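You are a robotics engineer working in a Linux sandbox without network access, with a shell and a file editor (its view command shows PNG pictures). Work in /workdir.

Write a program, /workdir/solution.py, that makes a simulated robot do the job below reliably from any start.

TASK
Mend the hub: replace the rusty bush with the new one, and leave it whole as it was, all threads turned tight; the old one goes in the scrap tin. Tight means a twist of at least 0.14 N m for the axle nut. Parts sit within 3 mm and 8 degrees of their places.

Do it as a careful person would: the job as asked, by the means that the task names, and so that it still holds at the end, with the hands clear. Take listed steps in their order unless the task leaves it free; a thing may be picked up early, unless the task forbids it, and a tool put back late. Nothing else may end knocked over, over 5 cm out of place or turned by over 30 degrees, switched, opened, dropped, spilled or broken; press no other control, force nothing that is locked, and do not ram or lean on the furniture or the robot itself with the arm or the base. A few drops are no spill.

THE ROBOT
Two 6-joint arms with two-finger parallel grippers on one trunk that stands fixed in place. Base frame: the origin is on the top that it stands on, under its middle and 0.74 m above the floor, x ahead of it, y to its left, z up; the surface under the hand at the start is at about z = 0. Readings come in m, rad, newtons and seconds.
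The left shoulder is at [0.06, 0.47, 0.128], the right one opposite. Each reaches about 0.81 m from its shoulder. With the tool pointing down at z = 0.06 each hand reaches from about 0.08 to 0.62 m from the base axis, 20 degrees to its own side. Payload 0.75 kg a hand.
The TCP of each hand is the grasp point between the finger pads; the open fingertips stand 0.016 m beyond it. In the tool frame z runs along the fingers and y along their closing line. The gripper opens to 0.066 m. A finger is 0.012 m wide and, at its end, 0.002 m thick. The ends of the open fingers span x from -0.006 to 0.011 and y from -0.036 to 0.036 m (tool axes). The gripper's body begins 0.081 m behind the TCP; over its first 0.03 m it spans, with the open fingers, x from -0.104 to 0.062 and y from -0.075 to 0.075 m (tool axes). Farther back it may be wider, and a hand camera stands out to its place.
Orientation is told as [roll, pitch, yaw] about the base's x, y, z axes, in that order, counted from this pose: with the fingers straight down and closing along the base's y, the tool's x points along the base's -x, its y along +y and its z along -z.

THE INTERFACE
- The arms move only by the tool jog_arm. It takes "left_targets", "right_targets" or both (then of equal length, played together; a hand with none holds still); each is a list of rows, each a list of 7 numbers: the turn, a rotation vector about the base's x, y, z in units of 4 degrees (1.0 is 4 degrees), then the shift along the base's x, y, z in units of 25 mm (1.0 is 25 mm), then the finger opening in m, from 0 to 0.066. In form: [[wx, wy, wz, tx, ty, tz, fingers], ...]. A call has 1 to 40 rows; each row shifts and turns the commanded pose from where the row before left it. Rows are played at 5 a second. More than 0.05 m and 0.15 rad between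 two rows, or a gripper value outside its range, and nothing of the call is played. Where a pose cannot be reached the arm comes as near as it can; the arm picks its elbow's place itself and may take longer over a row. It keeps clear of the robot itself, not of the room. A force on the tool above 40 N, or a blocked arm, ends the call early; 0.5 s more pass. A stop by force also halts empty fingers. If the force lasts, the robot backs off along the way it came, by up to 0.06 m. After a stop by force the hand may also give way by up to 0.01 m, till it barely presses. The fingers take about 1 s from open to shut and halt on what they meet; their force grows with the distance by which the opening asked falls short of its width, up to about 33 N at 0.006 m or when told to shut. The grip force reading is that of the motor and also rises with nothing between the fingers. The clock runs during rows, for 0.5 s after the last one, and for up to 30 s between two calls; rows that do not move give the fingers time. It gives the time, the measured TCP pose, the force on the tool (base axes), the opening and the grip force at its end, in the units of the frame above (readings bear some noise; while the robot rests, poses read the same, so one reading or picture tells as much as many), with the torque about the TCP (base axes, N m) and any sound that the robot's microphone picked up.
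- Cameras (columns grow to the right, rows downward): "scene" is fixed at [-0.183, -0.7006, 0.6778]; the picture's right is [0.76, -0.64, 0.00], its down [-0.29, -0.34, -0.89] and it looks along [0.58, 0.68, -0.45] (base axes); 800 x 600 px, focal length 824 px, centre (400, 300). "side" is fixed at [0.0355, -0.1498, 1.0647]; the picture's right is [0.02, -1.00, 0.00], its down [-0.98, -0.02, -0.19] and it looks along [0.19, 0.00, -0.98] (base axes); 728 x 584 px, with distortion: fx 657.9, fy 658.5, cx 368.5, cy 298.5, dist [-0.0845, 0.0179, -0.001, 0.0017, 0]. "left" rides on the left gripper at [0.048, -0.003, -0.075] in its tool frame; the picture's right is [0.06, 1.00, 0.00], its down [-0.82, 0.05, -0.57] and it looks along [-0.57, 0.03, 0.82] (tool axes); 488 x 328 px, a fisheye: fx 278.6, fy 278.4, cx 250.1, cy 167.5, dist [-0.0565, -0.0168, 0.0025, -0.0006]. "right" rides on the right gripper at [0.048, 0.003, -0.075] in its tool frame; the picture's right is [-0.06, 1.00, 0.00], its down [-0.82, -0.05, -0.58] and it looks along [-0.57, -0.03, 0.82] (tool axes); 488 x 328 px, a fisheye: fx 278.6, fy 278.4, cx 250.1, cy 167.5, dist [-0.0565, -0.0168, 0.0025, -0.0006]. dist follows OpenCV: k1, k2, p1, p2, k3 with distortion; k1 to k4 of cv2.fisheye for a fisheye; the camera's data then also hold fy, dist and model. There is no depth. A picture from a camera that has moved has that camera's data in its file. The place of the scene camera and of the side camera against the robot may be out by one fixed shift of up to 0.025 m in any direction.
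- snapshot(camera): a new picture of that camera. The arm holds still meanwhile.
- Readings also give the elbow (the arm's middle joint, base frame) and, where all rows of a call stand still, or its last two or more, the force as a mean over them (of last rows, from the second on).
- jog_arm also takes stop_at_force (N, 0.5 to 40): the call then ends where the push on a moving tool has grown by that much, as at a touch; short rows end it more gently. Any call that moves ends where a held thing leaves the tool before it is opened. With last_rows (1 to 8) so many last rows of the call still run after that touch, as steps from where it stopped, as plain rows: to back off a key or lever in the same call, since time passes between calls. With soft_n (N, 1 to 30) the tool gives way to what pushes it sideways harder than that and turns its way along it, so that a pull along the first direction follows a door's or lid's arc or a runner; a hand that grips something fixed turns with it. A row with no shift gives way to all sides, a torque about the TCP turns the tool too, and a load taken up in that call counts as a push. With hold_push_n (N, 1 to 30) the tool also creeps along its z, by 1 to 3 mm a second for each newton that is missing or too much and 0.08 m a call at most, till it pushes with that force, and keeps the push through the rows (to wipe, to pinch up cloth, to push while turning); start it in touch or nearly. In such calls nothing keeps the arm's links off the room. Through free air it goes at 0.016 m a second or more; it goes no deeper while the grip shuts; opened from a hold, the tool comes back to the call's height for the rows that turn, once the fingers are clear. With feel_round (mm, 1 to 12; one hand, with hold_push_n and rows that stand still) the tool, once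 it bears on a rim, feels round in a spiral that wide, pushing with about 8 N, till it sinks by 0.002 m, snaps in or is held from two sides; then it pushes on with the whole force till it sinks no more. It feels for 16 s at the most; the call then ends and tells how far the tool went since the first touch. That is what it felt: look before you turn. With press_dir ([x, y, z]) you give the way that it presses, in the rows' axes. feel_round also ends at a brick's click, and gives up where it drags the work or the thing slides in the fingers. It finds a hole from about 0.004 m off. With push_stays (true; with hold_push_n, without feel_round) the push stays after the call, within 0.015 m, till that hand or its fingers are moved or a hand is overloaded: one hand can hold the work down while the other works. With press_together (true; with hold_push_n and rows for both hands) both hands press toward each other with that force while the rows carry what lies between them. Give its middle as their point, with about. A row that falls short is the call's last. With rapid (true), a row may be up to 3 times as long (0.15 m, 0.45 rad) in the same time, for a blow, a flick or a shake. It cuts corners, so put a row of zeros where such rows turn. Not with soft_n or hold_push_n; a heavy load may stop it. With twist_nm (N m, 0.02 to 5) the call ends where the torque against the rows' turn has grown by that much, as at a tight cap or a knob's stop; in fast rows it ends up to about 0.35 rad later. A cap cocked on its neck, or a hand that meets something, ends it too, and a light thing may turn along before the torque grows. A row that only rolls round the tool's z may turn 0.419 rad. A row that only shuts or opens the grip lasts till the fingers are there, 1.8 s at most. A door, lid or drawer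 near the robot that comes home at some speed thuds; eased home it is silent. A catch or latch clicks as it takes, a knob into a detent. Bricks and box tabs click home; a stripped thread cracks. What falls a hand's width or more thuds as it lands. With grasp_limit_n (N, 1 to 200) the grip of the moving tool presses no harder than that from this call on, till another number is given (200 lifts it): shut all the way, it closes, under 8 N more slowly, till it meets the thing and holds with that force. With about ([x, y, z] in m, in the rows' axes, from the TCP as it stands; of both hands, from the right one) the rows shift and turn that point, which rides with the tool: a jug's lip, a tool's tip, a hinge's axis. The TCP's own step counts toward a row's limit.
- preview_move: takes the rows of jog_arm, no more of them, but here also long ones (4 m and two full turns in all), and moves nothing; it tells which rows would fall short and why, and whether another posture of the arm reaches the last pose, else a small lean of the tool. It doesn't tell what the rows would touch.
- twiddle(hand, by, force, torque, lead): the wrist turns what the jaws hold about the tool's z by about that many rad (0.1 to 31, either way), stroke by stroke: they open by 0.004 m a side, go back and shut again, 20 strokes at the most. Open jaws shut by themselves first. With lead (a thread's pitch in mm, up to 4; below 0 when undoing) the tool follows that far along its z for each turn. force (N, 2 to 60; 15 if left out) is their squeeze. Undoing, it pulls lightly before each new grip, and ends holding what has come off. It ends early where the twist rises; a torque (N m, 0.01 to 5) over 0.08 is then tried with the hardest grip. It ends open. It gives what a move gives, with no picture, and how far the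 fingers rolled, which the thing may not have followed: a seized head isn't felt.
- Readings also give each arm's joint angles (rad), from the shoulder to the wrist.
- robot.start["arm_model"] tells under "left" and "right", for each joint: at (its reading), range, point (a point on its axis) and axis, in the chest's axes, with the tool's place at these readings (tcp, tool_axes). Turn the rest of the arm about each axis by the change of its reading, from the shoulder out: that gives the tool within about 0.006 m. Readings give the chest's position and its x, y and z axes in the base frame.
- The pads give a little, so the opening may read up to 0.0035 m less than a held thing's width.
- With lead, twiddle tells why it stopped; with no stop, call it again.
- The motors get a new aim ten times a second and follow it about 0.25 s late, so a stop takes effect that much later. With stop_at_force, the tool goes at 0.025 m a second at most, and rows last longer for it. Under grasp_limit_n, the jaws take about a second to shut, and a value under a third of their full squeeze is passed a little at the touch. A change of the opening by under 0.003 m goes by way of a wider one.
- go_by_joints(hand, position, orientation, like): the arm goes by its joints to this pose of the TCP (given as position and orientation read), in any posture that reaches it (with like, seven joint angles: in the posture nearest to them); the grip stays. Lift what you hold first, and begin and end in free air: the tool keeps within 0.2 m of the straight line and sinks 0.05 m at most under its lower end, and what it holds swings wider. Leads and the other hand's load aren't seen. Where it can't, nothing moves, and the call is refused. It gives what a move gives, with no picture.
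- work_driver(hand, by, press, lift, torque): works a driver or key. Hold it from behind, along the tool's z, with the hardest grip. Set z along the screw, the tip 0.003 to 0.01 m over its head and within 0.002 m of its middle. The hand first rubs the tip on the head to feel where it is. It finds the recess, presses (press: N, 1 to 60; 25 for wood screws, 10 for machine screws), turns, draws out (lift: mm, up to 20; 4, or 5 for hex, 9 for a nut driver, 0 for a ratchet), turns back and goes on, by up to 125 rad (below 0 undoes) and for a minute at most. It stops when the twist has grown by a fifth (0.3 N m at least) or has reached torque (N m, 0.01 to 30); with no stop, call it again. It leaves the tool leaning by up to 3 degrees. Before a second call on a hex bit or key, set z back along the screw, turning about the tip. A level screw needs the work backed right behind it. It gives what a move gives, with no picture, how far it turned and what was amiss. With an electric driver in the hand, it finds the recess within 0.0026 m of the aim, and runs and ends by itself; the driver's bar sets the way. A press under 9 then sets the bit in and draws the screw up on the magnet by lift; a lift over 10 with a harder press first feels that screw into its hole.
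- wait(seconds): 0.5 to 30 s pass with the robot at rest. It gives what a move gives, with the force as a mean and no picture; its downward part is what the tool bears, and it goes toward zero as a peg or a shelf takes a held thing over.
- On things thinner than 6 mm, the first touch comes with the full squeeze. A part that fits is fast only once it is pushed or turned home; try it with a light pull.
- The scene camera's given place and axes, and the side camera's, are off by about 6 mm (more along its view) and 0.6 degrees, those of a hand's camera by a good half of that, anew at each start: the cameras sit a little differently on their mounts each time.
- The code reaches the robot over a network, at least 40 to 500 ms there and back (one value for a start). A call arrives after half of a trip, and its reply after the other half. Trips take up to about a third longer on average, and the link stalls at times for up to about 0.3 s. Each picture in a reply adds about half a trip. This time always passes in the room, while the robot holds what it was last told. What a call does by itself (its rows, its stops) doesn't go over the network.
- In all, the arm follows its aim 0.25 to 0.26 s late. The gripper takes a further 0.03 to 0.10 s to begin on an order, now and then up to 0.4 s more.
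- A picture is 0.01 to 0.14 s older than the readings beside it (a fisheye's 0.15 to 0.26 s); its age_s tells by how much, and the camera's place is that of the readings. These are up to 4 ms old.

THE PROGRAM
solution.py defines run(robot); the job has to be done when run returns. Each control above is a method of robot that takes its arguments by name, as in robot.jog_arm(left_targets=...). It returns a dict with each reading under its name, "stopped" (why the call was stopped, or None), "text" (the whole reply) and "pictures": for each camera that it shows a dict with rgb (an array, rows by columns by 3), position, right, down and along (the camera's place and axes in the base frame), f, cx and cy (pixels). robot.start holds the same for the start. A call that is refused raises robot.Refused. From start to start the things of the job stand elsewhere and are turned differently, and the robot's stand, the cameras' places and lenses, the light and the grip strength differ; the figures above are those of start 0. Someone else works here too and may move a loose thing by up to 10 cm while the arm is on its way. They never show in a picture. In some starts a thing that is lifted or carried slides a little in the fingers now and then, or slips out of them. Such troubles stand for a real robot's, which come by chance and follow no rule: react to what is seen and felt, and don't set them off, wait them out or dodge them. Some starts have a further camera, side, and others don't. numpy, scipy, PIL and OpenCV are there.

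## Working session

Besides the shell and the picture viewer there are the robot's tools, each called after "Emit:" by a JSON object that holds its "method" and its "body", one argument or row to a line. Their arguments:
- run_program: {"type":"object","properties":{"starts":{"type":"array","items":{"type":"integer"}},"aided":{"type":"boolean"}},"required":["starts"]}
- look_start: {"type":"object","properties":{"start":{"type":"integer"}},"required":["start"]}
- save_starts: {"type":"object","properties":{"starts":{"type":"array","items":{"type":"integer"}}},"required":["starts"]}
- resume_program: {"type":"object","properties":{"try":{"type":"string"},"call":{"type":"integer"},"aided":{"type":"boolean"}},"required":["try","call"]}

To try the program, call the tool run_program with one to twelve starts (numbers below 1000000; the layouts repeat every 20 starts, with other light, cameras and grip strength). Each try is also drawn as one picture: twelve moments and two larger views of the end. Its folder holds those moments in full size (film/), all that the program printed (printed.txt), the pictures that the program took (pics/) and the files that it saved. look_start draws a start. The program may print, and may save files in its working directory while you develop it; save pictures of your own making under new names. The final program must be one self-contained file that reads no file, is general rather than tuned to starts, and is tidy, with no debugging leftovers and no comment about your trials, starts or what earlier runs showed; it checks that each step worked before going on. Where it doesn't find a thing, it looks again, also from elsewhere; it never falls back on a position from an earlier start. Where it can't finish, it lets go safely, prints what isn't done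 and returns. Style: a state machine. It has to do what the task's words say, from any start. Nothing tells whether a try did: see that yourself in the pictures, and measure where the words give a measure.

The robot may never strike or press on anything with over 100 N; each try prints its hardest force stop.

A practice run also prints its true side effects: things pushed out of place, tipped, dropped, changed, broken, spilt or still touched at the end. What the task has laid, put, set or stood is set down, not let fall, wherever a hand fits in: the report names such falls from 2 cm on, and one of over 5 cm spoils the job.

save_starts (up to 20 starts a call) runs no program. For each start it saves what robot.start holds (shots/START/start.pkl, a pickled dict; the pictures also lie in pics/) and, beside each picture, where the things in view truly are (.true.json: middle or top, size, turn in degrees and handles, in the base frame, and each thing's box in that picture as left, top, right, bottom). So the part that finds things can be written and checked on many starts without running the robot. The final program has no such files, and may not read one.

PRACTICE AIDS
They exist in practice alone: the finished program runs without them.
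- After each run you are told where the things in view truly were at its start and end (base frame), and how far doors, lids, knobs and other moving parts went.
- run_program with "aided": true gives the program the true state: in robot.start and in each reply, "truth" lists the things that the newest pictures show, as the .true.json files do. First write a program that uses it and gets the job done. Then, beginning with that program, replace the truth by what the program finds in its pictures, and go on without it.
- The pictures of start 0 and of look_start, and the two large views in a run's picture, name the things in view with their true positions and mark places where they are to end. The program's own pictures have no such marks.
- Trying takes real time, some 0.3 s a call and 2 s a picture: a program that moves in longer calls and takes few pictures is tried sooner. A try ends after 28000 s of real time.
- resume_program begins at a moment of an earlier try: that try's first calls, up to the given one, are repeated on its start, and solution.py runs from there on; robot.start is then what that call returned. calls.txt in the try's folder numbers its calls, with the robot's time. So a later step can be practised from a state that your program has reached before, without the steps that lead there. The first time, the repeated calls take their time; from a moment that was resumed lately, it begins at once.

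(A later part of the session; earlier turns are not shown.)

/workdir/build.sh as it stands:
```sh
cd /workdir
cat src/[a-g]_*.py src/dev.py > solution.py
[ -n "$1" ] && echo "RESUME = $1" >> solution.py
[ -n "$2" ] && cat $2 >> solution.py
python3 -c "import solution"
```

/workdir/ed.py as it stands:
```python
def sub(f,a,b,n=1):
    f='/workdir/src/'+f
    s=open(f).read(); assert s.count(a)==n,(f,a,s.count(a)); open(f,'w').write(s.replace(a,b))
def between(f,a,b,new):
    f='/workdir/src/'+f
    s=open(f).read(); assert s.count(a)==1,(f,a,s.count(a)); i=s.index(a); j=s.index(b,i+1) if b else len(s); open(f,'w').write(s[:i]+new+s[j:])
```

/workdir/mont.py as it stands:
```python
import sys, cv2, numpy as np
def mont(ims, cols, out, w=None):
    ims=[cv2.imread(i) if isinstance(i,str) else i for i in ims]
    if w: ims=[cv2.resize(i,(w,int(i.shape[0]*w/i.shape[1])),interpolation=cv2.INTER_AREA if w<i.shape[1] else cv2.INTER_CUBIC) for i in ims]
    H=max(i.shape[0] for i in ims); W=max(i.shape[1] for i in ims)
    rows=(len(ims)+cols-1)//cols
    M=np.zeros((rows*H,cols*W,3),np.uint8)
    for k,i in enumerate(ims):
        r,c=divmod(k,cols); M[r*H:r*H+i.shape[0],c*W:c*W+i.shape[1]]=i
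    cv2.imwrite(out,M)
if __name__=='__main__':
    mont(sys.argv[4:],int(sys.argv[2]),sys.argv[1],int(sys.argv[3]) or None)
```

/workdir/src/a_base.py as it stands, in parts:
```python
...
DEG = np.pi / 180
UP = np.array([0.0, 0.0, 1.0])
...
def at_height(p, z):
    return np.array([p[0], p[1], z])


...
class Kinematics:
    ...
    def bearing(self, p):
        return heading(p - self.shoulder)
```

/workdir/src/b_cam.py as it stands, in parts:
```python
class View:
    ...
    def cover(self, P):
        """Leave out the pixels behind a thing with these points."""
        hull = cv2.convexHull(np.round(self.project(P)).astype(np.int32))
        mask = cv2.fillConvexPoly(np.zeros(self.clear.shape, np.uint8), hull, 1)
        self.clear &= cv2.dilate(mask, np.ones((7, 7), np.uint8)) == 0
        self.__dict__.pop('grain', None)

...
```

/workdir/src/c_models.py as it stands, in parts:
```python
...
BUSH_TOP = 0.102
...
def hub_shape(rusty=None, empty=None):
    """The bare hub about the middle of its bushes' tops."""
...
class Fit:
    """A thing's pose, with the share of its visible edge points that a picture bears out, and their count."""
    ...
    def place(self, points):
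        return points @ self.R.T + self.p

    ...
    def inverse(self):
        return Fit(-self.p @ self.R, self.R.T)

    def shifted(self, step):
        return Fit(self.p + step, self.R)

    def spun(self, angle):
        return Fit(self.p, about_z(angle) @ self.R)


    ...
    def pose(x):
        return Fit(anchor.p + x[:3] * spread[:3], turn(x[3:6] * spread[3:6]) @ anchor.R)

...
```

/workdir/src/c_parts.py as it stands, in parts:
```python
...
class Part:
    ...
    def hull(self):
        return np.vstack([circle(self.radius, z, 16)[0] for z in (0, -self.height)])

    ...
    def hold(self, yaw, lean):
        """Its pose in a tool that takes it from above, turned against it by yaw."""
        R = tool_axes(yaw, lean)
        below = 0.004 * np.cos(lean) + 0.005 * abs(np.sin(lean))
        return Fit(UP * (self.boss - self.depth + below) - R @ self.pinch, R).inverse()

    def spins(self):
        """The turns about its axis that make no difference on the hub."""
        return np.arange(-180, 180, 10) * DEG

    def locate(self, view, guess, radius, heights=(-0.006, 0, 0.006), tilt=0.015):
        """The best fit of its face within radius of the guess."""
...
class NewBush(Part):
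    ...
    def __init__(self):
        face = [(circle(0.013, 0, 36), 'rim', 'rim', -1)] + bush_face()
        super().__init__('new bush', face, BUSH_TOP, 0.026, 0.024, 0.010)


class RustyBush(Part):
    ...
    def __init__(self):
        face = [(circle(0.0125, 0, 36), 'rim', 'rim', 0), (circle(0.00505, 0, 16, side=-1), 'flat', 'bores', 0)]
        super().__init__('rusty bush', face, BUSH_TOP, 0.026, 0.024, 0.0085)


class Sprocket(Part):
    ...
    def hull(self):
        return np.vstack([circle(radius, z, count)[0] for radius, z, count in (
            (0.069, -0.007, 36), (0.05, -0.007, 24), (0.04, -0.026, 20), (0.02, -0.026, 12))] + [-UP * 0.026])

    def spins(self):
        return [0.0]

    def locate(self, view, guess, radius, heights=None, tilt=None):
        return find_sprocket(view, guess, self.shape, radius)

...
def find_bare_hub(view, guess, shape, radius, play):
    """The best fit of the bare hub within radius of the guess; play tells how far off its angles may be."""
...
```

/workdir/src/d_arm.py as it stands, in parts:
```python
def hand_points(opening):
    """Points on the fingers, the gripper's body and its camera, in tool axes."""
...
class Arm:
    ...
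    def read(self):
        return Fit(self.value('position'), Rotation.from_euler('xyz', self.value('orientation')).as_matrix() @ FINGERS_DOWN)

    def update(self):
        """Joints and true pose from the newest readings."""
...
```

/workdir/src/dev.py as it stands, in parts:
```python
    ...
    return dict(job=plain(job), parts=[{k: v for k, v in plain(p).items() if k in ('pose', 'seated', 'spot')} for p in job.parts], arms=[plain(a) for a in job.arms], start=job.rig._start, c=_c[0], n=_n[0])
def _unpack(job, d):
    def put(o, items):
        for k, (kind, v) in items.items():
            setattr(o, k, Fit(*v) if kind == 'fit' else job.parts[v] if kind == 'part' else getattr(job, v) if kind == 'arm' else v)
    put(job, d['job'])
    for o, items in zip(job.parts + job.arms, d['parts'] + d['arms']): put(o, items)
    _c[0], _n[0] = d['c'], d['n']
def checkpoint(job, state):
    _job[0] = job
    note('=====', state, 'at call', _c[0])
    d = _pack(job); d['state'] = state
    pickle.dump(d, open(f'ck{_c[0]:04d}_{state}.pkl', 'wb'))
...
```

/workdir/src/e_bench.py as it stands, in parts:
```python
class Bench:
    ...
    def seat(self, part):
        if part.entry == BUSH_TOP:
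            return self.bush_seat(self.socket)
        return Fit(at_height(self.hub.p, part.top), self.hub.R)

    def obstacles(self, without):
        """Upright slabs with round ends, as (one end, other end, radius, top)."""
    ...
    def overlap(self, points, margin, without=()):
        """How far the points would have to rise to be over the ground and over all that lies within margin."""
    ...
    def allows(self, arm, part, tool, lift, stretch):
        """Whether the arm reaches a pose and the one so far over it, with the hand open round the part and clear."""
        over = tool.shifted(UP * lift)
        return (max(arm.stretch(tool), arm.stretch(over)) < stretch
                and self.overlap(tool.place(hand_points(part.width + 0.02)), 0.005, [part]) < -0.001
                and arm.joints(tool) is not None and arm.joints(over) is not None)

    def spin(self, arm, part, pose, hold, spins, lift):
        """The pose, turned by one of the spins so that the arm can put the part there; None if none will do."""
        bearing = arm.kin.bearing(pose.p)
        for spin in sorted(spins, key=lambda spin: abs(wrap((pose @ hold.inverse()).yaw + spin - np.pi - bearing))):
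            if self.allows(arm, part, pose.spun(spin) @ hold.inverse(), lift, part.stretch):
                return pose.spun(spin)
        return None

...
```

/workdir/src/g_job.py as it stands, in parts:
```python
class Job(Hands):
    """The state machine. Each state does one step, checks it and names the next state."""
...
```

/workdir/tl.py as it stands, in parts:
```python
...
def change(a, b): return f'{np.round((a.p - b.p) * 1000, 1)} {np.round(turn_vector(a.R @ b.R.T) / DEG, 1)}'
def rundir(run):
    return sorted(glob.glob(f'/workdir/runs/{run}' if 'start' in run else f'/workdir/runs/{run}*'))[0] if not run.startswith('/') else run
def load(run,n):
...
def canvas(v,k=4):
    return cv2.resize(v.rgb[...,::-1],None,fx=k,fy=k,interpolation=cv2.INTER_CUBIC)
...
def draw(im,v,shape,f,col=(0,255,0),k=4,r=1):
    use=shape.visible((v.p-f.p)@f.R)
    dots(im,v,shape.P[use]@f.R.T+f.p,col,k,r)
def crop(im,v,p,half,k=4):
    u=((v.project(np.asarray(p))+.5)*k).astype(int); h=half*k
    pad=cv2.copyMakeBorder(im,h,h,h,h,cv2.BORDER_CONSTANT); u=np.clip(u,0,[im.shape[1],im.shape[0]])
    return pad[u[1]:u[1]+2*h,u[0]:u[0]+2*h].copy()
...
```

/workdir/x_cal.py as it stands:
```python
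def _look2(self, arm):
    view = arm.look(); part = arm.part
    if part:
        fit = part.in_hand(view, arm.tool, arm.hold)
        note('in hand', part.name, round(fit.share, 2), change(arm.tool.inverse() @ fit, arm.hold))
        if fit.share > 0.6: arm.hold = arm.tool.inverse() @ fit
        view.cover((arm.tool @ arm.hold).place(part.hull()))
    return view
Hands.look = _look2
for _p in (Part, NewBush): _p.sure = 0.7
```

```bash
cd /workdir; tail -32 runs/022_start13/trace.txt | cut -c1-150; cat >> tl.py <<'EOF'
def loadjob(run, call=None):
    dev=open('/workdir/src/dev.py').read(); exec(dev[dev.index('def _unpack'):dev.index('def checkpoint')],globals()); globals().update(_c=[0],_n=[0])
    d=pickle.load(open(sorted(glob.glob(f'{rundir(run)}/ck{"" if call is None else "%04d"%call}*.pkl'))[-1],'rb'))
    class P: start=d['start']
    job=Job(P()); _unpack(job,d); return job
EOF
cat > t.py <<'EOF'
from tl import *
j=loadjob('022'); a=j.left; p=j.bush
print(p.pose.p,p.pose.yaw, j.rusty.pose.p)
for o in j.obstacles([p]): print(o[0],o[2:])
b=a.kin.bearing(p.pose.p)
for yaw in range(-180,180,30):
    h=p.hold(yaw*DEG,0); t=p.pose@h.inverse()
    print(yaw,t.p,j.overlap(t.place(hand_points(.046)),.005,[p]),j.allows(a,p,t,.03,.95), j.spin(a,p,j.seat(p),h,p.spins(),.035) is not None)
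EOF
python3 t.py
```

```text
202 494 l [306.2  70.  110.1] [ -0.    0.1 -53.7] F [ 3 -3  2] Tz 0.03 gap 24.8    
203 496 l [306.4  69.3 116.2] [ -0.    0.2 -53.8] F [ 4 -5  0] Tz 0.02 gap 24.8    
204 499 l [305.7  70.6 138.2] [ -0.    0.5 -53.8] F [ 0  1 -4] Tz 0.03 gap 24.8    
205 snap47 l
   # in hand rusty bush 0.8 [-1.1  0.1  2.8] [-0.3  0.8 -0. ]
206 504 l [360.7 212.4 196. ] [  0.1   0.2 -41. ] F [ 7 -6  3] Tz -0.01 gap 24.8    
207 snap48 l
   # in hand rusty bush 0.9 [ 1.3 -0.1 -1.7] [-0.4  0.1  0. ]
   # tin [0.3575 0.2088 0.04  ] 105
208 509 l [360.4 207.3  66.5] [ -0.9  -0.9 -29.9] F [-4  3 -1] Tz -0.02 gap 24.8    
209 snap49 l
   # in hand rusty bush 0.85 [ 1.  -0.1 -2. ] [ 0.4 -0.6  0. ]
210 512 l [360.2 207.4  62.9] [ -0.2  -0.  -30. ] F [-5  5 -2] Tz 0.04 gap 24.8    
211 514 l [362.  205.8  60. ] [ -0.5  -0.1 -30.1] F [ 0  0 -2] Tz 0.06 gap 24.8    
212 516 l [362.5 205.6  59.6] [ -0.5  -0.3 -30.1] F [-2  1  0] Tz 0.0 gap 24.8    
213 518 l [362.5 205.8  55.9] [ -0.4  -0.  -30. ] F [ 4 -3 -1] Tz 0.0 gap 24.8    
214 520 l [362.2 206.6  53.2] [ -0.3  -0.1 -29.9] F [-1  1 -1] Tz 0.04 gap 24.8    
215 522 l [362.4 206.1  50.7] [ -0.3  -0.1 -29.9] F [ 1 -1  2] Tz 0.05 gap 24.8    
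216 524 l [363.3 205.7  50.7] [ -0.5  -0.3 -30. ] F [0 0 5] Tz -0.01 gap 24.8    
217 526 l [364.1 205.1  50.3] [ -0.5  -0.7 -29.8] F [-2  2  8] Tz -0.06 gap 24.8    
218 528 l [365.1 204.6  51.6] [ -0.4  -0.9 -29.7] F [-1  1  0] Tz 0.04 gap 24.8    
   # lowered [ 3.6 -2.   8.4] [-0.3 -0.7  0.3]
219 530 l [365.  204.4  51.7] [ -0.2  -0.9 -29.7] F [0 1 0] Tz 0.02 gap 42.0    
220 532 l [365.8 203.5  71.4] [ -0.2  -0.9 -29.8] F [ 5 -5  0] Tz 0.03 gap 42.0    
221 536 l [336.5 230.5 170.2] [  0.2  -0.3 -41.4] F [ 6 -5  0] Tz 0.01 gap 42.0    
222 snap50 l
   # recognise rusty bush 0.88 [ 2.4 -3.9 -4.6] [-0.  -0.1 -0. ]
   # ===== fit_new_bush at call 222
223 540 l [258.4 183.1 103.5] [  0.1   0.  -55.8] F [ 0  1 -1] Tz -0.01 gap 42.0    
224 snap51 l
   # recognise new bush 0.95 [ 1.1 -1.8 -0.3] [-0.2 -0.1 -0. ]
   # fit_new_bush: the left arm has no way to take the new bush
[0.2604 0.1755 0.0366] 4.933659450610943e-06 [0.3635 0.2029 0.0397]
[0. 0. 0.] (0.07, 0.25)
[0.3279 0.0454 0.11  ] (0.095, 0.022)
[0.3279 0.0454 0.11  ] (0.067, 0.092)
[0.3279 0.0454 0.11  ] (0.016, 0.102)
[0.3279 0.0454 0.11  ] (0.006, 0.154)
[0.3007 0.0215 0.102 ] (0.013, 0.102)
[0.3518 0.0182 0.102 ] (0.013, 0.102)
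[0.3552 0.0694 0.102 ] (0.013, 0.102)
[0.2737 0.3537 0.0088] (0.011, np.float64(0.014321665835787175))
[0.2737 0.3537 0.0143] (0.0095, np.float64(0.014321665835787175))
[0.1628 0.2107 0.0086] (0.011, np.float64(0.015649579464917223))
[0.1628 0.2107 0.0156] (0.011, np.float64(0.015649579464917223))
[ 0.3389 -0.1832  0.0205] (0.069, np.float64(0.03353442622450534))
[ 0.3389 -0.1832  0.0335] (0.021, np.float64(0.048534426224505337))
[0.3635 0.2029 0.0277] (0.013, np.float64(0.039709530186363244))
[0.3635 0.2029 0.0397] (0.013, np.float64(0.039709530186363244))
[0.3023 0.2504 0.04  ] (0.004, 0.046)
[0.3815 0.2716 0.04  ] (0.004, 0.046)
[0.4089 0.1692 0.04  ] (0.004, 0.046)
[0.3297 0.148  0.04  ] (0.004, 0.046)
-180 [0.2574 0.1755 0.0426] -0.02661236439767277 True False
-150 [0.2578 0.174  0.0426] -0.02661236439767277 True False
-120 [0.2589 0.1729 0.0426] -0.02661236439767277 True False
-90 [0.2604 0.1725 0.0426] -0.016612364397672774 True False
-60 [0.2619 0.1729 0.0426] -0.02661236439767277 True False
-30 [0.263  0.174  0.0426] 0.03538763560232723 False False
0 [0.2634 0.1755 0.0426] -0.02661236439767277 True False
30 [0.263  0.177  0.0426] -0.02661236439767277 True False
60 [0.2619 0.1781 0.0426] -0.02661236439767277 True False
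90 [0.2604 0.1785 0.0426] -0.02661236439767277 True False
120 [0.2589 0.1781 0.0426] -0.02661236439767277 False False
150 [0.2578 0.177  0.0426] -0.02661236439767277 True False
```

```bash
cd /workdir; python3 - <<'EOF'
from ed import *
sub('c_parts.py',"0.026, 0.024, 0.010)","0.026, 0.024, 0.0085)")
EOF
./build.sh "('022',222)" x_cal.py
```

```text
(no output)
```

Emit:
{"method": "resume_program", "body": {
  "try": "022_start13",
  "call": 222,
  "aided": true
}}

```text
start 13: the program ran to its end; ended at 556 s after 10 calls; force stops 0; side effects: rh bush2 is still touched; picture: runs/023_start13/film.png
truly, at the start (base frame, m): rear wheel hub middle [0.321, 0.059, 0.083], turned -94.0 degrees; bush middle [0.256, 0.188, 0.024], turned 72.0 degrees; gold sprocket middle [0.321, 0.059, 0.105], turned -94.0 degrees; axle spacer middle [0.321, 0.059, 0.132], turned -94.0 degrees; axle nut middle [0.321, 0.059, 0.144], turned -94.0 degrees; tin top [0.349, 0.226, 0.016], turned 104.0 degrees; scrap tin middle [0.349, 0.226, 0.027], turned 104.0 degrees; grey job board middle [0.345, 0.027, 0.01], turned -89.0 degrees; orange t-shirt middle [0.458, 0.447, 0.044], its own corners (two of the hem, then the upper outer ends) [[0.552, 0.455, 0.003], [0.448, 0.429, 0.002], [0.539, 0.576, 0.012], [0.527, 0.388, 0.001]], the middle of its top edge [0.348, 0.479, 0.005], 12% lying open; rear hub leaflet middle [0.609, 0.025, 0.133], turned -90.0 degrees
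truly, at the end (base frame, m): rear wheel hub middle [0.321, 0.059, 0.083], turned -94.0 degrees; bush middle [0.345, 0.031, 0.09], turned -94.0 degrees; bush middle [0.349, 0.083, 0.09], turned -94.0 degrees; bush middle [0.255, 0.19, 0.054], turned 72.0 degrees; bush middle [0.293, 0.035, 0.09], turned -94.0 degrees; gold sprocket middle [0.33, -0.172, 0.033], turned -110.0 degrees; axle spacer middle [0.159, 0.223, 0.007], turned -110.0 degrees; axle nut middle [0.27, 0.365, 0.006], turned -150.0 degrees; rusty bush middle [0.357, 0.218, 0.028], turned -69.0 degrees; tin top [0.35, 0.225, 0.016], turned 104.0 degrees; scrap tin middle [0.35, 0.225, 0.027], turned 104.0 degrees; grey job board middle [0.345, 0.027, 0.01], turned -89.0 degrees; brake pad carton middle [0.285, -0.48, 0.011], turned -90.0 degrees; spark plug carton middle [0.215, -0.48, 0.012], turned -90.0 degrees; fork seal carton middle [0.368, -0.48, 0.01], turned -90.0 degrees; green flat box left back ear middle [0.264, -0.59, 0.002], turned to 0.0 degrees (shut 90.0, open 0.0)
truly, parts that move: green flat box left back ear turns from 90 (shut) to 0 (open) degrees: 0 at the start, 0 to 0 on the way, 0 at the end
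[232] fit_new_bush: the new bush is held the wrong way for its seat
```

```bash
cd /workdir; tail -14 runs/023_start13/trace.txt | cut -c1-150; python3 - <<'EOF'
from ed import *
sub('e_bench.py',"self.allows(arm, part, pose.spun(spin) @ hold.inverse(), lift, part.stretch)","self.allows(arm, part, (pose.spun(spin) @ hold.inverse()).shifted(UP * 0.005), lift - 0.005, part.stretch)")
EOF
./build.sh "('022',222)" x_cal.py
```

```text
223 540 l [258.4 183.7 103.3] [  0.1   0.1 -55.6] F [-1  4 -2] Tz 0.02 gap 42.0    
224 snap51 l
   # recognise new bush 0.99 [ 1.1 -1.6 -0.1] [ 0.  0. -0.]
225 542 l [258.5 183.6 103.6] [  0.2   0.1 -55.7] F [ 0  1 -1] Tz 0.02 gap 46.0    
226 545 l [264.  171.4  59.7] [ -0.3   0.2 -59.8] F [ 0 -2 -3] Tz -0.01 gap 46.0    
227 snap52 l
   # recognise new bush 0.77 [-0.2  0.9  0.4] [-0.1  0.  -0. ]
228 548 l [262.8 172.2  45.4] [  0.1   0.1 -60. ] F [ 0  2 -2] Tz 0.03 gap 46.0    
229 550 l [262.9 172.1  45.6] [  0.1   0.  -59.9] F [-1  2  0] Tz 0.0 gap 24.9    
230 552 l [262.3 172.6  53. ] [  0.1   0.1 -59.9] F [-1  0 -3] Tz 0.01 gap 24.9    
231 555 l [262.3 172.6  75.4] [  0.1   0.  -59.9] F [ 1  0 -3] Tz 0.01 gap 24.9    
232 snap53 l
   # in hand new bush 0.68 [ 0.8  0.  -1.5] [0.2 0.7 0. ]
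   # fit_new_bush: the new bush is held the wrong way for its seat
```

Emit:
{"method": "resume_program", "body": {
  "try": "022_start13",
  "call": 222,
  "aided": true
}}

```text
start 13: the program ran to its end; ended at 562 s after 12 calls; force stops 0; side effects: rh bush2 is still touched; picture: runs/024_start13/film.png
truly, at the start (base frame, m): rear wheel hub middle [0.321, 0.059, 0.083], turned -94.0 degrees; bush middle [0.256, 0.188, 0.024], turned 72.0 degrees; gold sprocket middle [0.321, 0.059, 0.105], turned -94.0 degrees; axle spacer middle [0.321, 0.059, 0.132], turned -94.0 degrees; axle nut middle [0.321, 0.059, 0.144], turned -94.0 degrees; tin top [0.349, 0.226, 0.016], turned 104.0 degrees; scrap tin middle [0.349, 0.226, 0.027], turned 104.0 degrees; grey job board middle [0.345, 0.027, 0.01], turned -89.0 degrees; orange t-shirt middle [0.458, 0.447, 0.044], its own corners (two of the hem, then the upper outer ends) [[0.552, 0.455, 0.003], [0.448, 0.429, 0.002], [0.539, 0.576, 0.012], [0.527, 0.388, 0.001]], the middle of its top edge [0.348, 0.479, 0.005], 12% lying open; rear hub leaflet middle [0.609, 0.025, 0.133], turned -90.0 degrees
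truly, at the end (base frame, m): rear wheel hub middle [0.321, 0.059, 0.083], turned -94.0 degrees; bush middle [0.345, 0.031, 0.09], turned -94.0 degrees; bush middle [0.349, 0.083, 0.09], turned -94.0 degrees; bush middle [0.296, 0.088, 0.122], turned 78.0 degrees; bush middle [0.293, 0.035, 0.09], turned -94.0 degrees; gold sprocket middle [0.33, -0.172, 0.033], turned -110.0 degrees; axle spacer middle [0.159, 0.223, 0.007], turned -110.0 degrees; axle nut middle [0.27, 0.365, 0.006], turned -150.0 degrees; rusty bush middle [0.357, 0.218, 0.028], turned -69.0 degrees; tin top [0.35, 0.225, 0.016], turned 104.0 degrees; grey job board middle [0.345, 0.027, 0.01], turned -89.0 degrees; scrap tin middle [0.35, 0.225, 0.027], turned 104.0 degrees; brake pad carton middle [0.285, -0.48, 0.011], turned -90.0 degrees; spark plug carton middle [0.215, -0.48, 0.012], turned -90.0 degrees; fork seal carton middle [0.368, -0.48, 0.01], turned -90.0 degrees; rear hub leaflet middle [0.609, 0.025, 0.133], turned -90.0 degrees
truly, parts that move: green flat box left back ear turns from 90 (shut) to 0 (open) degrees: 0 at the start, 0 to 0 on the way, 0 at the end
[234] fit_new_bush: the hub does not show as it should
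```

```bash
cd /workdir; tail -6 runs/024_start13/trace.txt | cut -c1-150; cat > t.py <<'EOF'
from tl import *
b=NewBush(); ims=[]
for n in (52,53,54):
    v=load('024',n); g=Fit(*v.meta['poses']['new bush']) if n==52 else Fit(*v.meta['tool'])@Fit(*v.meta['hold'])
    f=b.locate(v,g,.004); print(f.share,change(f,g))
    im=canvas(v,5); draw(im,v,b.shape,f,k=5,r=1.3); ims.append(crop(im,v,f.p,60,5))
hub=Fit(*v.meta['hub']); t=Fit(at_height(hub.p,BUSH_TOP),hub.R); sh=hub_shape(None,v.meta['socket'])
v.cover(f.place(b.hull())); s=find_bare_hub(v,t,sh,.006,.008); print(s.share,s.count,change(s,t))
im=canvas(v,4); draw(im,v,sh,t,r=2); draw(im,v,sh,s,(0,0,255),r=2)
top=np.hstack(ims); cv2.imwrite('v/a.png',np.vstack([top,im[:900,76:1876]]))
EOF
python3 t.py
```

```text
   # in hand new bush 0.66 [ 0.9  0.  -1.5] [-0.3  0.7 -0. ]
233 561 l [305.6  70.1 140.2] [ -0.4  -0.6 -53.8] F [-1  1 -2] Tz 0.02 gap 24.9    
234 snap54 l
   # in hand new bush 0.58 [ 0.4 -0.  -0.9] [ 0.2  0.  -0. ]
   # hub 0.44 71 [-3.5  3.9  3.8] [-0.2  0.  -0.1]
   # fit_new_bush: the hub does not show as it should
0.776595744680851 [0.1 1.2 0.1] [ 0.1  0.1 -0. ]
0.6363636363636364 [-0.1  0.   0.2] [ 0.2 -0.1 -0. ]
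0.5945945945945946 [-0.2  0.3  0.8] [-0.1  0.1  0. ]
0.43661971830985913 71 [-3.5  3.9  3.8] [-0.2  0.  -0.1]
```

View /workdir/v/a.png

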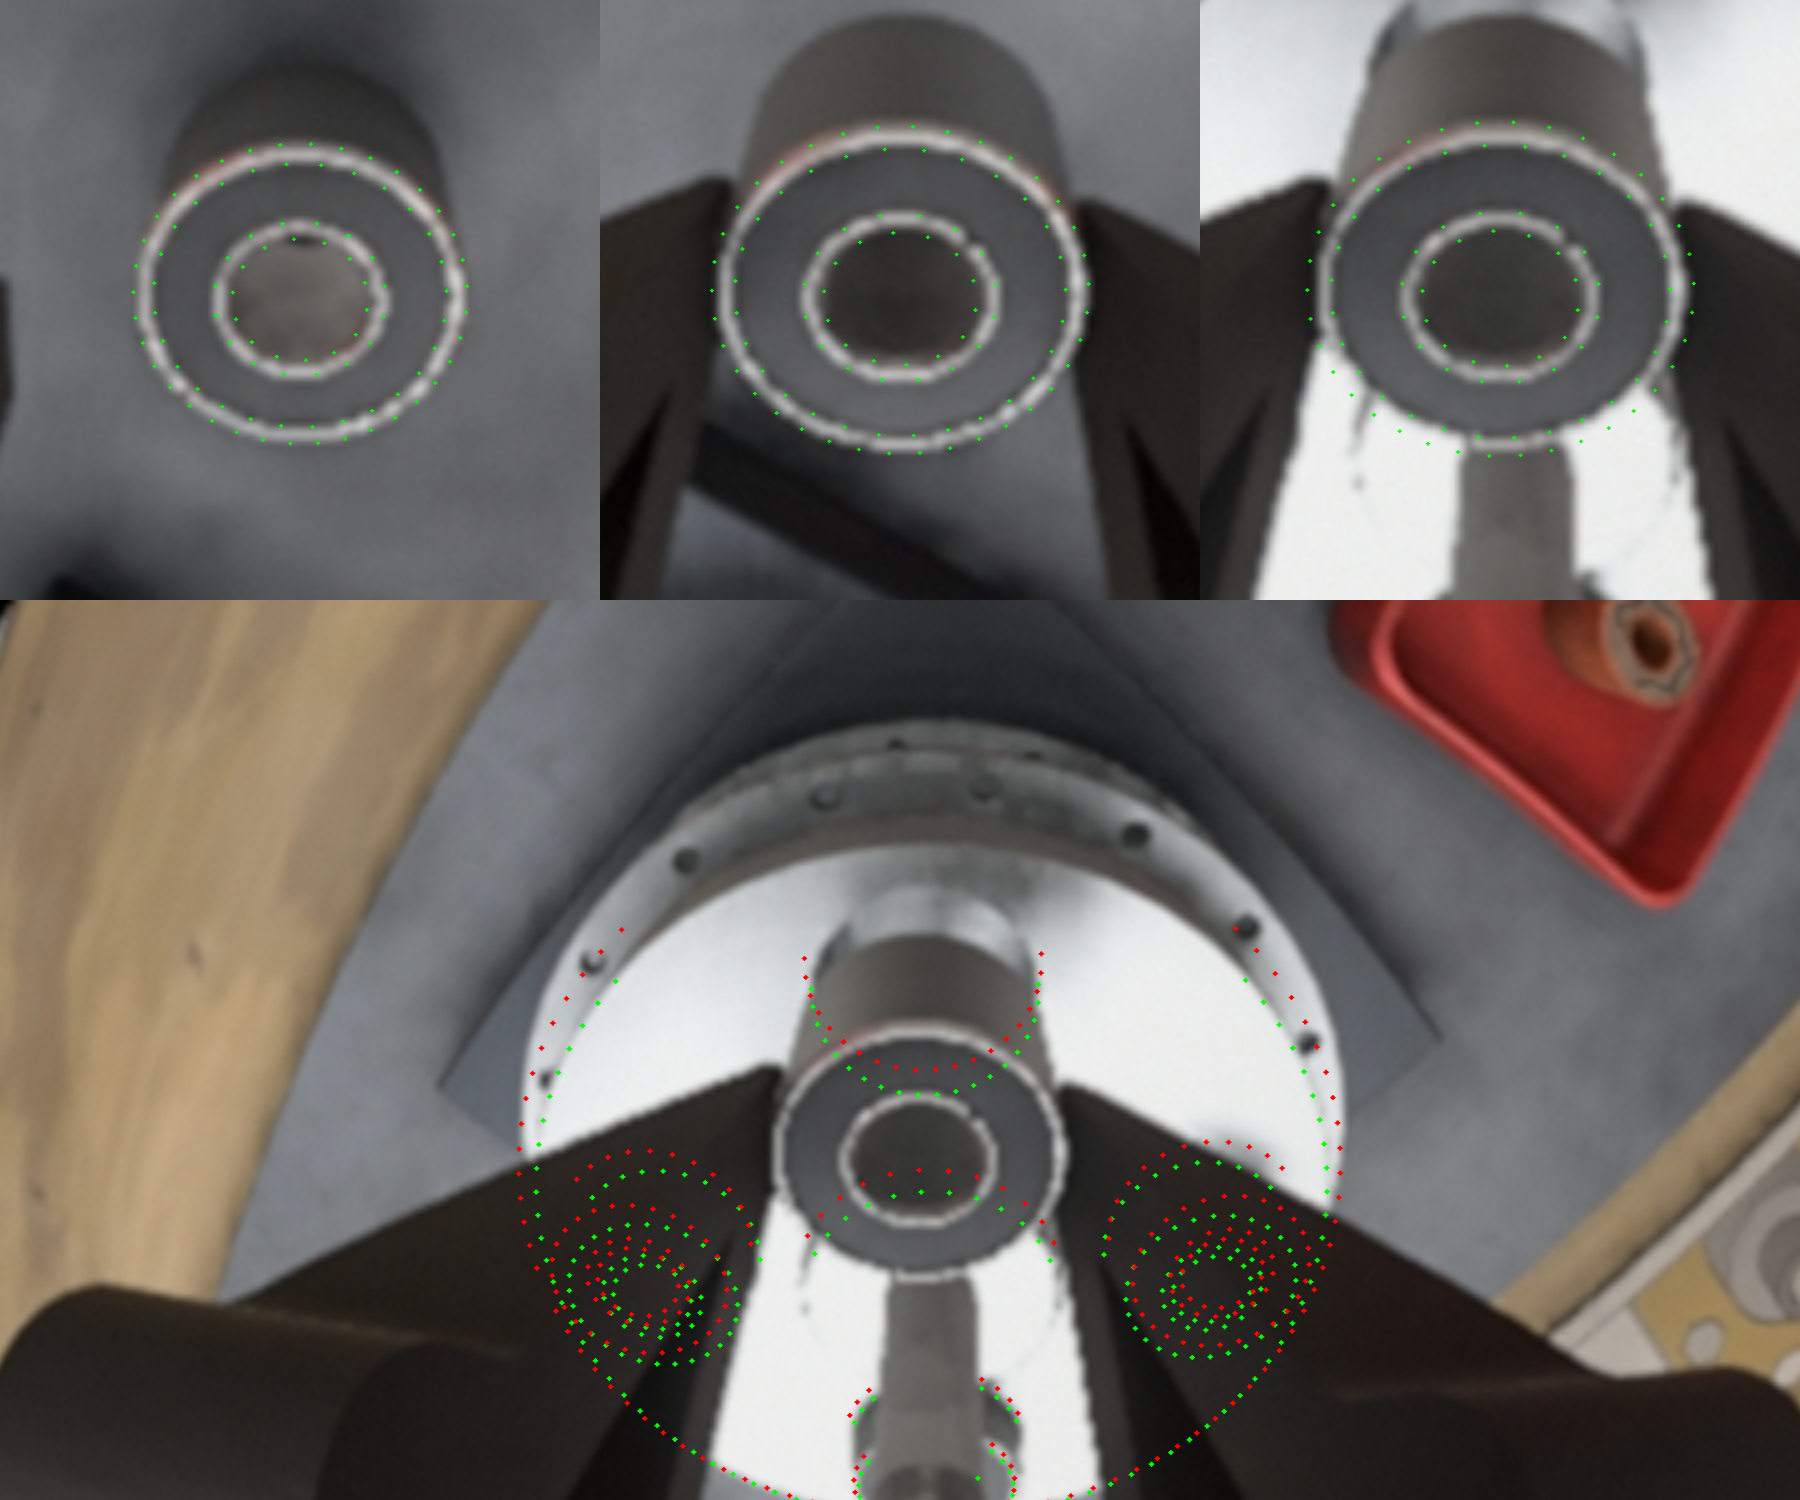

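```bash
cd /workdir; ls; wc -l src/*.py; cat build.sh; cat x_cal.py
```

```text
build.sh
cam.py
e.py
e_survey.py
ed.py
geo.py
lib0.py
mont.py
old
pics
plot.py
runs
shots
solution.py
src
start0
t.py
t2.py
t3.py
t4.py
t5.py
t6.py
tl.py
v
x_cal.py
  124 src/a_base.py
  143 src/b_cam.py
  228 src/c_models.py
  227 src/c_parts.py
  212 src/d_arm.py
   81 src/dev.py
  112 src/e_bench.py
  222 src/f_hands.py
  190 src/g_job.py
 1539 total
cd /workdir
cat src/[a-g]_*.py src/dev.py > solution.py
[ -n "$1" ] && echo "RESUME = $1" >> solution.py
[ -n "$2" ] && cat $2 >> solution.py
python3 -c "import solution"
def _look2(self, arm):
    view = arm.look(); part = arm.part
    if part:
        fit = part.in_hand(view, arm.tool, arm.hold)
        note('in hand', part.name, round(fit.share, 2), change(arm.tool.inverse() @ fit, arm.hold))
        if fit.share > 0.6: arm.hold = arm.tool.inverse() @ fit
        view.cover((arm.tool @ arm.hold).place(part.hull()))
    return view
Hands.look = _look2
for _p in (Part, NewBush): _p.sure = 0.7
```

```bash
cd /workdir; cat src/a_base.py src/b_cam.py
```

```text
from functools import cached_property

import cv2
import numpy as np
from scipy.optimize import least_squares
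from scipy.spatial.transform import Rotation

MM = 1e-3
DEG = np.pi / 180
UP = np.array([0.0, 0.0, 1.0])
FINGERS_DOWN = np.diag([-1.0, 1.0, -1.0])
OPEN = 0.066
TIP = 0.016
HOVER = 0.007
ROLL = 2.75


def unit(v):
    return v / (np.linalg.norm(v, axis=-1, keepdims=True) + 1e-12)


def turn(vector):
    return cv2.Rodrigues(np.asarray(vector, float))[0]


def turn_vector(R):
    return Rotation.from_matrix(R).as_rotvec()


def about_z(angle):
    return turn(UP * angle)


def wrap(angle, period=2 * np.pi):
    return (angle + period / 2) % period - period / 2


def heading(v):
    return float(np.arctan2(v[1], v[0]))


def toward(angle):
    return np.array([np.cos(angle), np.sin(angle), 0.0])


def at_height(p, z):
    return np.array([p[0], p[1], z])


def apart(a, b):
    return float(np.hypot(a[0] - b[0], a[1] - b[1]))


def tool_axes(yaw, lean=0.0):
    """Tool axes with the camera looking toward yaw and the fingers leaning that way."""
    return about_z(yaw) @ turn([0, -lean, 0]) @ FINGERS_DOWN


class Setback(Exception):
    """A step did not work out."""


class Kinematics:
    """The six moving joints of one arm, from the model that the robot gives."""

    def __init__(self, start, name):
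        model = start['arm_model'][name]
        chest, axes = np.array(start['chest position']), np.array(start['chest axes']).T
        self.used = [i for i, (lo, hi) in enumerate(model['range']) if hi > lo]
        self.at = np.array(model['at'])[self.used]
        self.points = np.array(model['point'])[self.used] @ axes.T + chest
        self.axes = unit(np.array(model['axis'])[self.used] @ axes.T)
        self.tcp = axes @ model['tcp'] + chest
        self.tool = axes @ Rotation.from_matrix(np.array(model['tool_axes']).T).as_matrix()
        self.shoulder, elbow, wrist = self.points[[1, 2, 4]]
        upper, fore = elbow - self.shoulder, wrist - elbow
        self.hand = np.linalg.norm(self.tcp - wrist)
        self.span = np.linalg.norm(upper) + np.linalg.norm(fore)
        self.straight = self.at[2] - np.arctan2(np.cross(upper, fore) @ self.axes[2], upper @ fore)
        self.facing = heading(wrist - self.shoulder)
        self.roll_sign = np.sign(self.axes[5] @ self.tool[:, 2])
        self.low, self.high = (np.array(model['range'])[self.used] + [0.17, -0.17]).T
        self.low[2], self.low[4] = self.straight + 0.2, 0.3

    def forward(self, q):
        """TCP, tool axes and Jacobian (shift over turn)."""
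        R, t = np.eye(3), np.zeros(3)
        points, axes = [], []
        for point, axis, angle in zip(self.points, self.axes, q - self.at):
            points.append(R @ point + t)
            axes.append(R @ axis)
            R = R @ turn(axis * angle)
            t = points[-1] - R @ point
        p = R @ self.tcp + t
        return p, R @ self.tool, np.vstack([np.cross(axes, p - np.array(points)).T, np.array(axes).T])

    def error(self, q, p, R):
        now, axes, J = self.forward(q)
        return np.r_[p - now, turn_vector(R @ axes.T)], J

    def inverse(self, p, R, q=None):
        """The joints for a pose, near q or else with the elbow up; None if there are none."""
        if self.stretch(p, R) >= 1:
            return None
        fresh = q is None
        if fresh:
            swing = wrap(self.bearing(p - R[:, 2] * self.hand) - self.facing) * self.axes[0, 2]
            q = np.array([self.at[0] + swing, 0, 1.4, 0, 1.5, 0])
            q[5] = self.roll_sign * heading(self.forward(q)[1].T @ R[:, 0])
        for _ in range(60):
            error, J = self.error(q, p, R)
            if np.abs(error).max() < 1e-6:
                return np.r_[q[:5], wrap(q[5])] if fresh else q
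            step = np.linalg.solve(J.T @ J + 1e-7 * np.eye(6), J.T @ error)
            q = q + step * min(1.0, 0.25 / np.abs(step).max())
            q[2] = max(q[2], self.straight + 0.01)
        return None

    def stretch(self, p, R):
        """Distance from shoulder to wrist as a share of the straight arm."""
        return np.linalg.norm(p - R[:, 2] * self.hand - self.shoulder) / self.span

    def bearing(self, p):
        return heading(p - self.shoulder)


class View:
    """One picture of a fisheye hand camera. Pixel centres lie on whole numbers."""

    def __init__(self, picture):
        self.rgb = np.asarray(picture['rgb'])
        self.image = self.rgb.astype(np.float32)
        self.focal = np.array([picture['f'], picture.get('fy', picture['f'])])
        self.middle = np.array([picture['cx'], picture['cy']]) - 0.5
        self.dist = np.asarray(picture['dist'], float)
        self.p = np.array(picture['position'], float)
        axes = np.array([picture['right'], picture['down'], picture['along']], float).T
        self.R = Rotation.from_matrix(axes).as_matrix()
        self.clear = self.lens_mask()

    def lens_mask(self):
        rows, columns = np.indices(self.rgb.shape[:2])
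        mask = np.hypot(columns - self.middle[0], rows - self.middle[1]) < 0.88 * self.focal[0]
        mask[:3] = mask[-3:] = mask[:, :3] = mask[:, -3:] = False
        return mask

    @cached_property
    def grain(self):
        """The edges' directions as complex numbers with the angle doubled; faint edges give small ones."""
        image = cv2.GaussianBlur(self.image, (0, 0), 0.8)
        slope = (cv2.Sobel(image, -1, 1, 0) + 1j * cv2.Sobel(image, -1, 0, 1)) / 8
        return ((slope ** 2).mean(2) / ((np.abs(slope) ** 2).mean(2) + 9) * self.clear).astype(np.complex64)

    def bend(self, angle):
        a, k = angle * angle, self.dist
        return 1 + a * (k[0] + a * (k[1] + a * (k[2] + a * k[3])))

    def pixel(self, X):
        """Pixels of points given in the camera's axes."""
        r = np.hypot(X[..., 0], X[..., 1]) + 1e-12
        angle = np.minimum(np.arctan2(r, X[..., 2]), 1.4)
        return X[..., :2] * (angle * self.bend(angle) / r)[..., None] * self.focal + self.middle

    def project(self, P):
        return self.pixel((P - self.p) @ self.R)

    def ray(self, uv):
        xy = (np.asarray(uv, float) - self.middle) / self.focal
        r = np.hypot(xy[..., 0], xy[..., 1]) + 1e-12
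        angle = r
        for _ in range(12):
            angle = r / self.bend(angle)
        return np.concatenate([xy * (np.sin(angle) / r)[..., None], np.cos(angle)[..., None]], -1) @ self.R.T

    def on_level(self, uv, z):
        ray = self.ray(uv)
        return self.p + ray * ((z - self.p[2]) / ray[..., 2])[..., None]

    def sees(self, uv):
        rows, columns = self.clear.shape
        at = np.clip(np.round(uv), 0, [columns - 1, rows - 1]).astype(int)
        return self.clear[at[..., 1], at[..., 0]]

    def cover(self, P):
        """Leave out the pixels behind a thing with these points."""
        hull = cv2.convexHull(np.round(self.project(P)).astype(np.int32))
        mask = cv2.fillConvexPoly(np.zeros(self.clear.shape, np.uint8), hull, 1)
        self.clear &= cv2.dilate(mask, np.ones((7, 7), np.uint8)) == 0
        self.__dict__.pop('grain', None)

    def colours(self, uv, image=None):
        flat = np.asarray(uv, np.float32).reshape(-1, 2)
        count = len(flat)
        flat = np.resize(flat, (-(-count // 512), 512, 2))
        out = cv2.remap(self.image if image is None else image, flat[..., 0], flat[..., 1],
                        cv2.INTER_CUBIC, borderMode=cv2.BORDER_REPLICATE)
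        return out.reshape((-1,) + out.shape[2:])[:count].reshape(np.shape(uv)[:-1] + out.shape[2:])

    def normals(self, P, N, T):
        """Pixels of edge points and the edge's normals there, on the side of N."""
        uv = self.project(P)
        t = unit(self.project(P + T * 1e-4) - uv)
        n = np.stack([t[:, 1], -t[:, 0]], 1)
        return uv, n * np.where(((self.project(P + N * 1e-4) - uv) * n).sum(1) < 0, -1, 1)[:, None]

    def edges(self, uv, n, reach, sign=0):
        """Offset, strength and polarity of the best edge along each normal."""
        s = np.arange(-reach - 1.5, reach + 1.51, 0.5)
        t = np.stack([-n[:, 1], n[:, 0]], 1)
        line = uv[:, None] + n[:, None] * s[None, :, None]
        profile = sum(self.colours(line + t[:, None] * k) for k in (-0.7, 0, 0.7)) / 3
        slope, s = profile[:, 2:] - profile[:, :-2], s[1:-1]
        g = np.sqrt((slope ** 2).mean(2))
        g = np.where(slope.mean(2) * np.reshape(sign, (-1, 1)) >= 0, g, 0)
        peak = (g[:, 1:-1] >= g[:, :-2]) & (g[:, 1:-1] > g[:, 2:])
        best = np.argmax(np.where(peak, g[:, 1:-1] * np.exp(-0.5 * (s[1:-1] / reach) ** 2), 0), 1) + 1
        row = np.arange(len(uv))
        a, b, c = g[row, best - 1], g[row, best], g[row, best + 1]
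        offset = s[best] + 0.5 * np.clip(0.5 * (a - c) / np.minimum(a - 2 * b + c, -1e-6), -1, 1)
        return offset, np.where(peak.any(1), b, 0), np.sign(slope[row, best].mean(1))


def finger_edges(gap):
    """Points, outward normals and tangents of the fingers' outlines, in tool axes."""
    P, N, T = [], [], []
    for side in (-1, 1):
        near, far, root, outer, back = (np.array([x, side * (gap / 2 / MM + y), z]) * MM for x, y, z in (
            (9.0, 0.05, 16.07), (-1.5, 0.05, 16.07), (-14.85, 2.98, -30), (9.0, -0.4, 16.07), (15.55, 12.17, -15)))
        for a, b, normal, share in ((near, far, [0, -side, 0], np.linspace(0.25, 0.75, 8)),
                                    (far, root, [0, -side, 0], np.linspace(0.06, 0.95, 24)),
                                    (outer, back, [0, side, 0], np.linspace(0.08, 0.95, 20))):
            P.append(a + (b - a) * share[:, None])
            N.append(np.tile(normal, (len(share), 1)))
            T.append(np.tile(unit(b - a), (len(share), 1)))
    return np.concatenate(P), np.concatenate(N), np.concatenate(T)


def finger_mask(view, tool, gap):
    """The pixels that the fingers cover."""
    mask = np.zeros(view.clear.shape, np.uint8)
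    for side in (-1, 1):
        corners = np.array([(-27, 5.6, -72), (-1.5, 0, 16), (9, 0, 16), (17, 15, -22), (27, 17, -27),
                            (29, 40, -30), (29, 60, -60), (10, 40, -72)]) * MM
        corners[:, 1] = side * (corners[:, 1] + gap / 2)
        rim = np.concatenate([np.linspace(a, b, 8) for a, b in zip(corners, np.roll(corners, -1, 0))])
        cv2.fillPoly(mask, [np.round(view.project(tool.place(rim))).astype(np.int32)], 1)
    return cv2.dilate(mask, np.ones((5, 5), np.uint8)) > 0


def fit_mount(view, mount, gap):
    """The camera's true place and axes in the tool frame, from the fingers' outlines."""
    P, N, T = finger_edges(gap)
    x = np.zeros(6)

    def place(x):
        view.p, view.R = mount.p + x[:3] * MM, mount.R @ turn(x[3:] * MM)
        return view.project(P)

    for reach in (20, 12, 6, 3, 2):
        place(x)
        uv, n = view.normals(P, N, T)
        offset, strength, _ = view.edges(uv, n, reach, 1)
        seen, ok = uv + n * offset[:, None], strength > 6
        x = least_squares(lambda x: np.r_[((place(x) - seen) * n).sum(1)[ok] / 0.5, x / [3, 3, 5, 4, 4, 4]],
                          x, loss='cauchy', f_scale=max(1.0, reach / 3)).x
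    share = np.mean(ok & (np.abs(((place(x) - seen) * n).sum(1)) < 0.6))
    return Fit(view.p, view.R, share)
```

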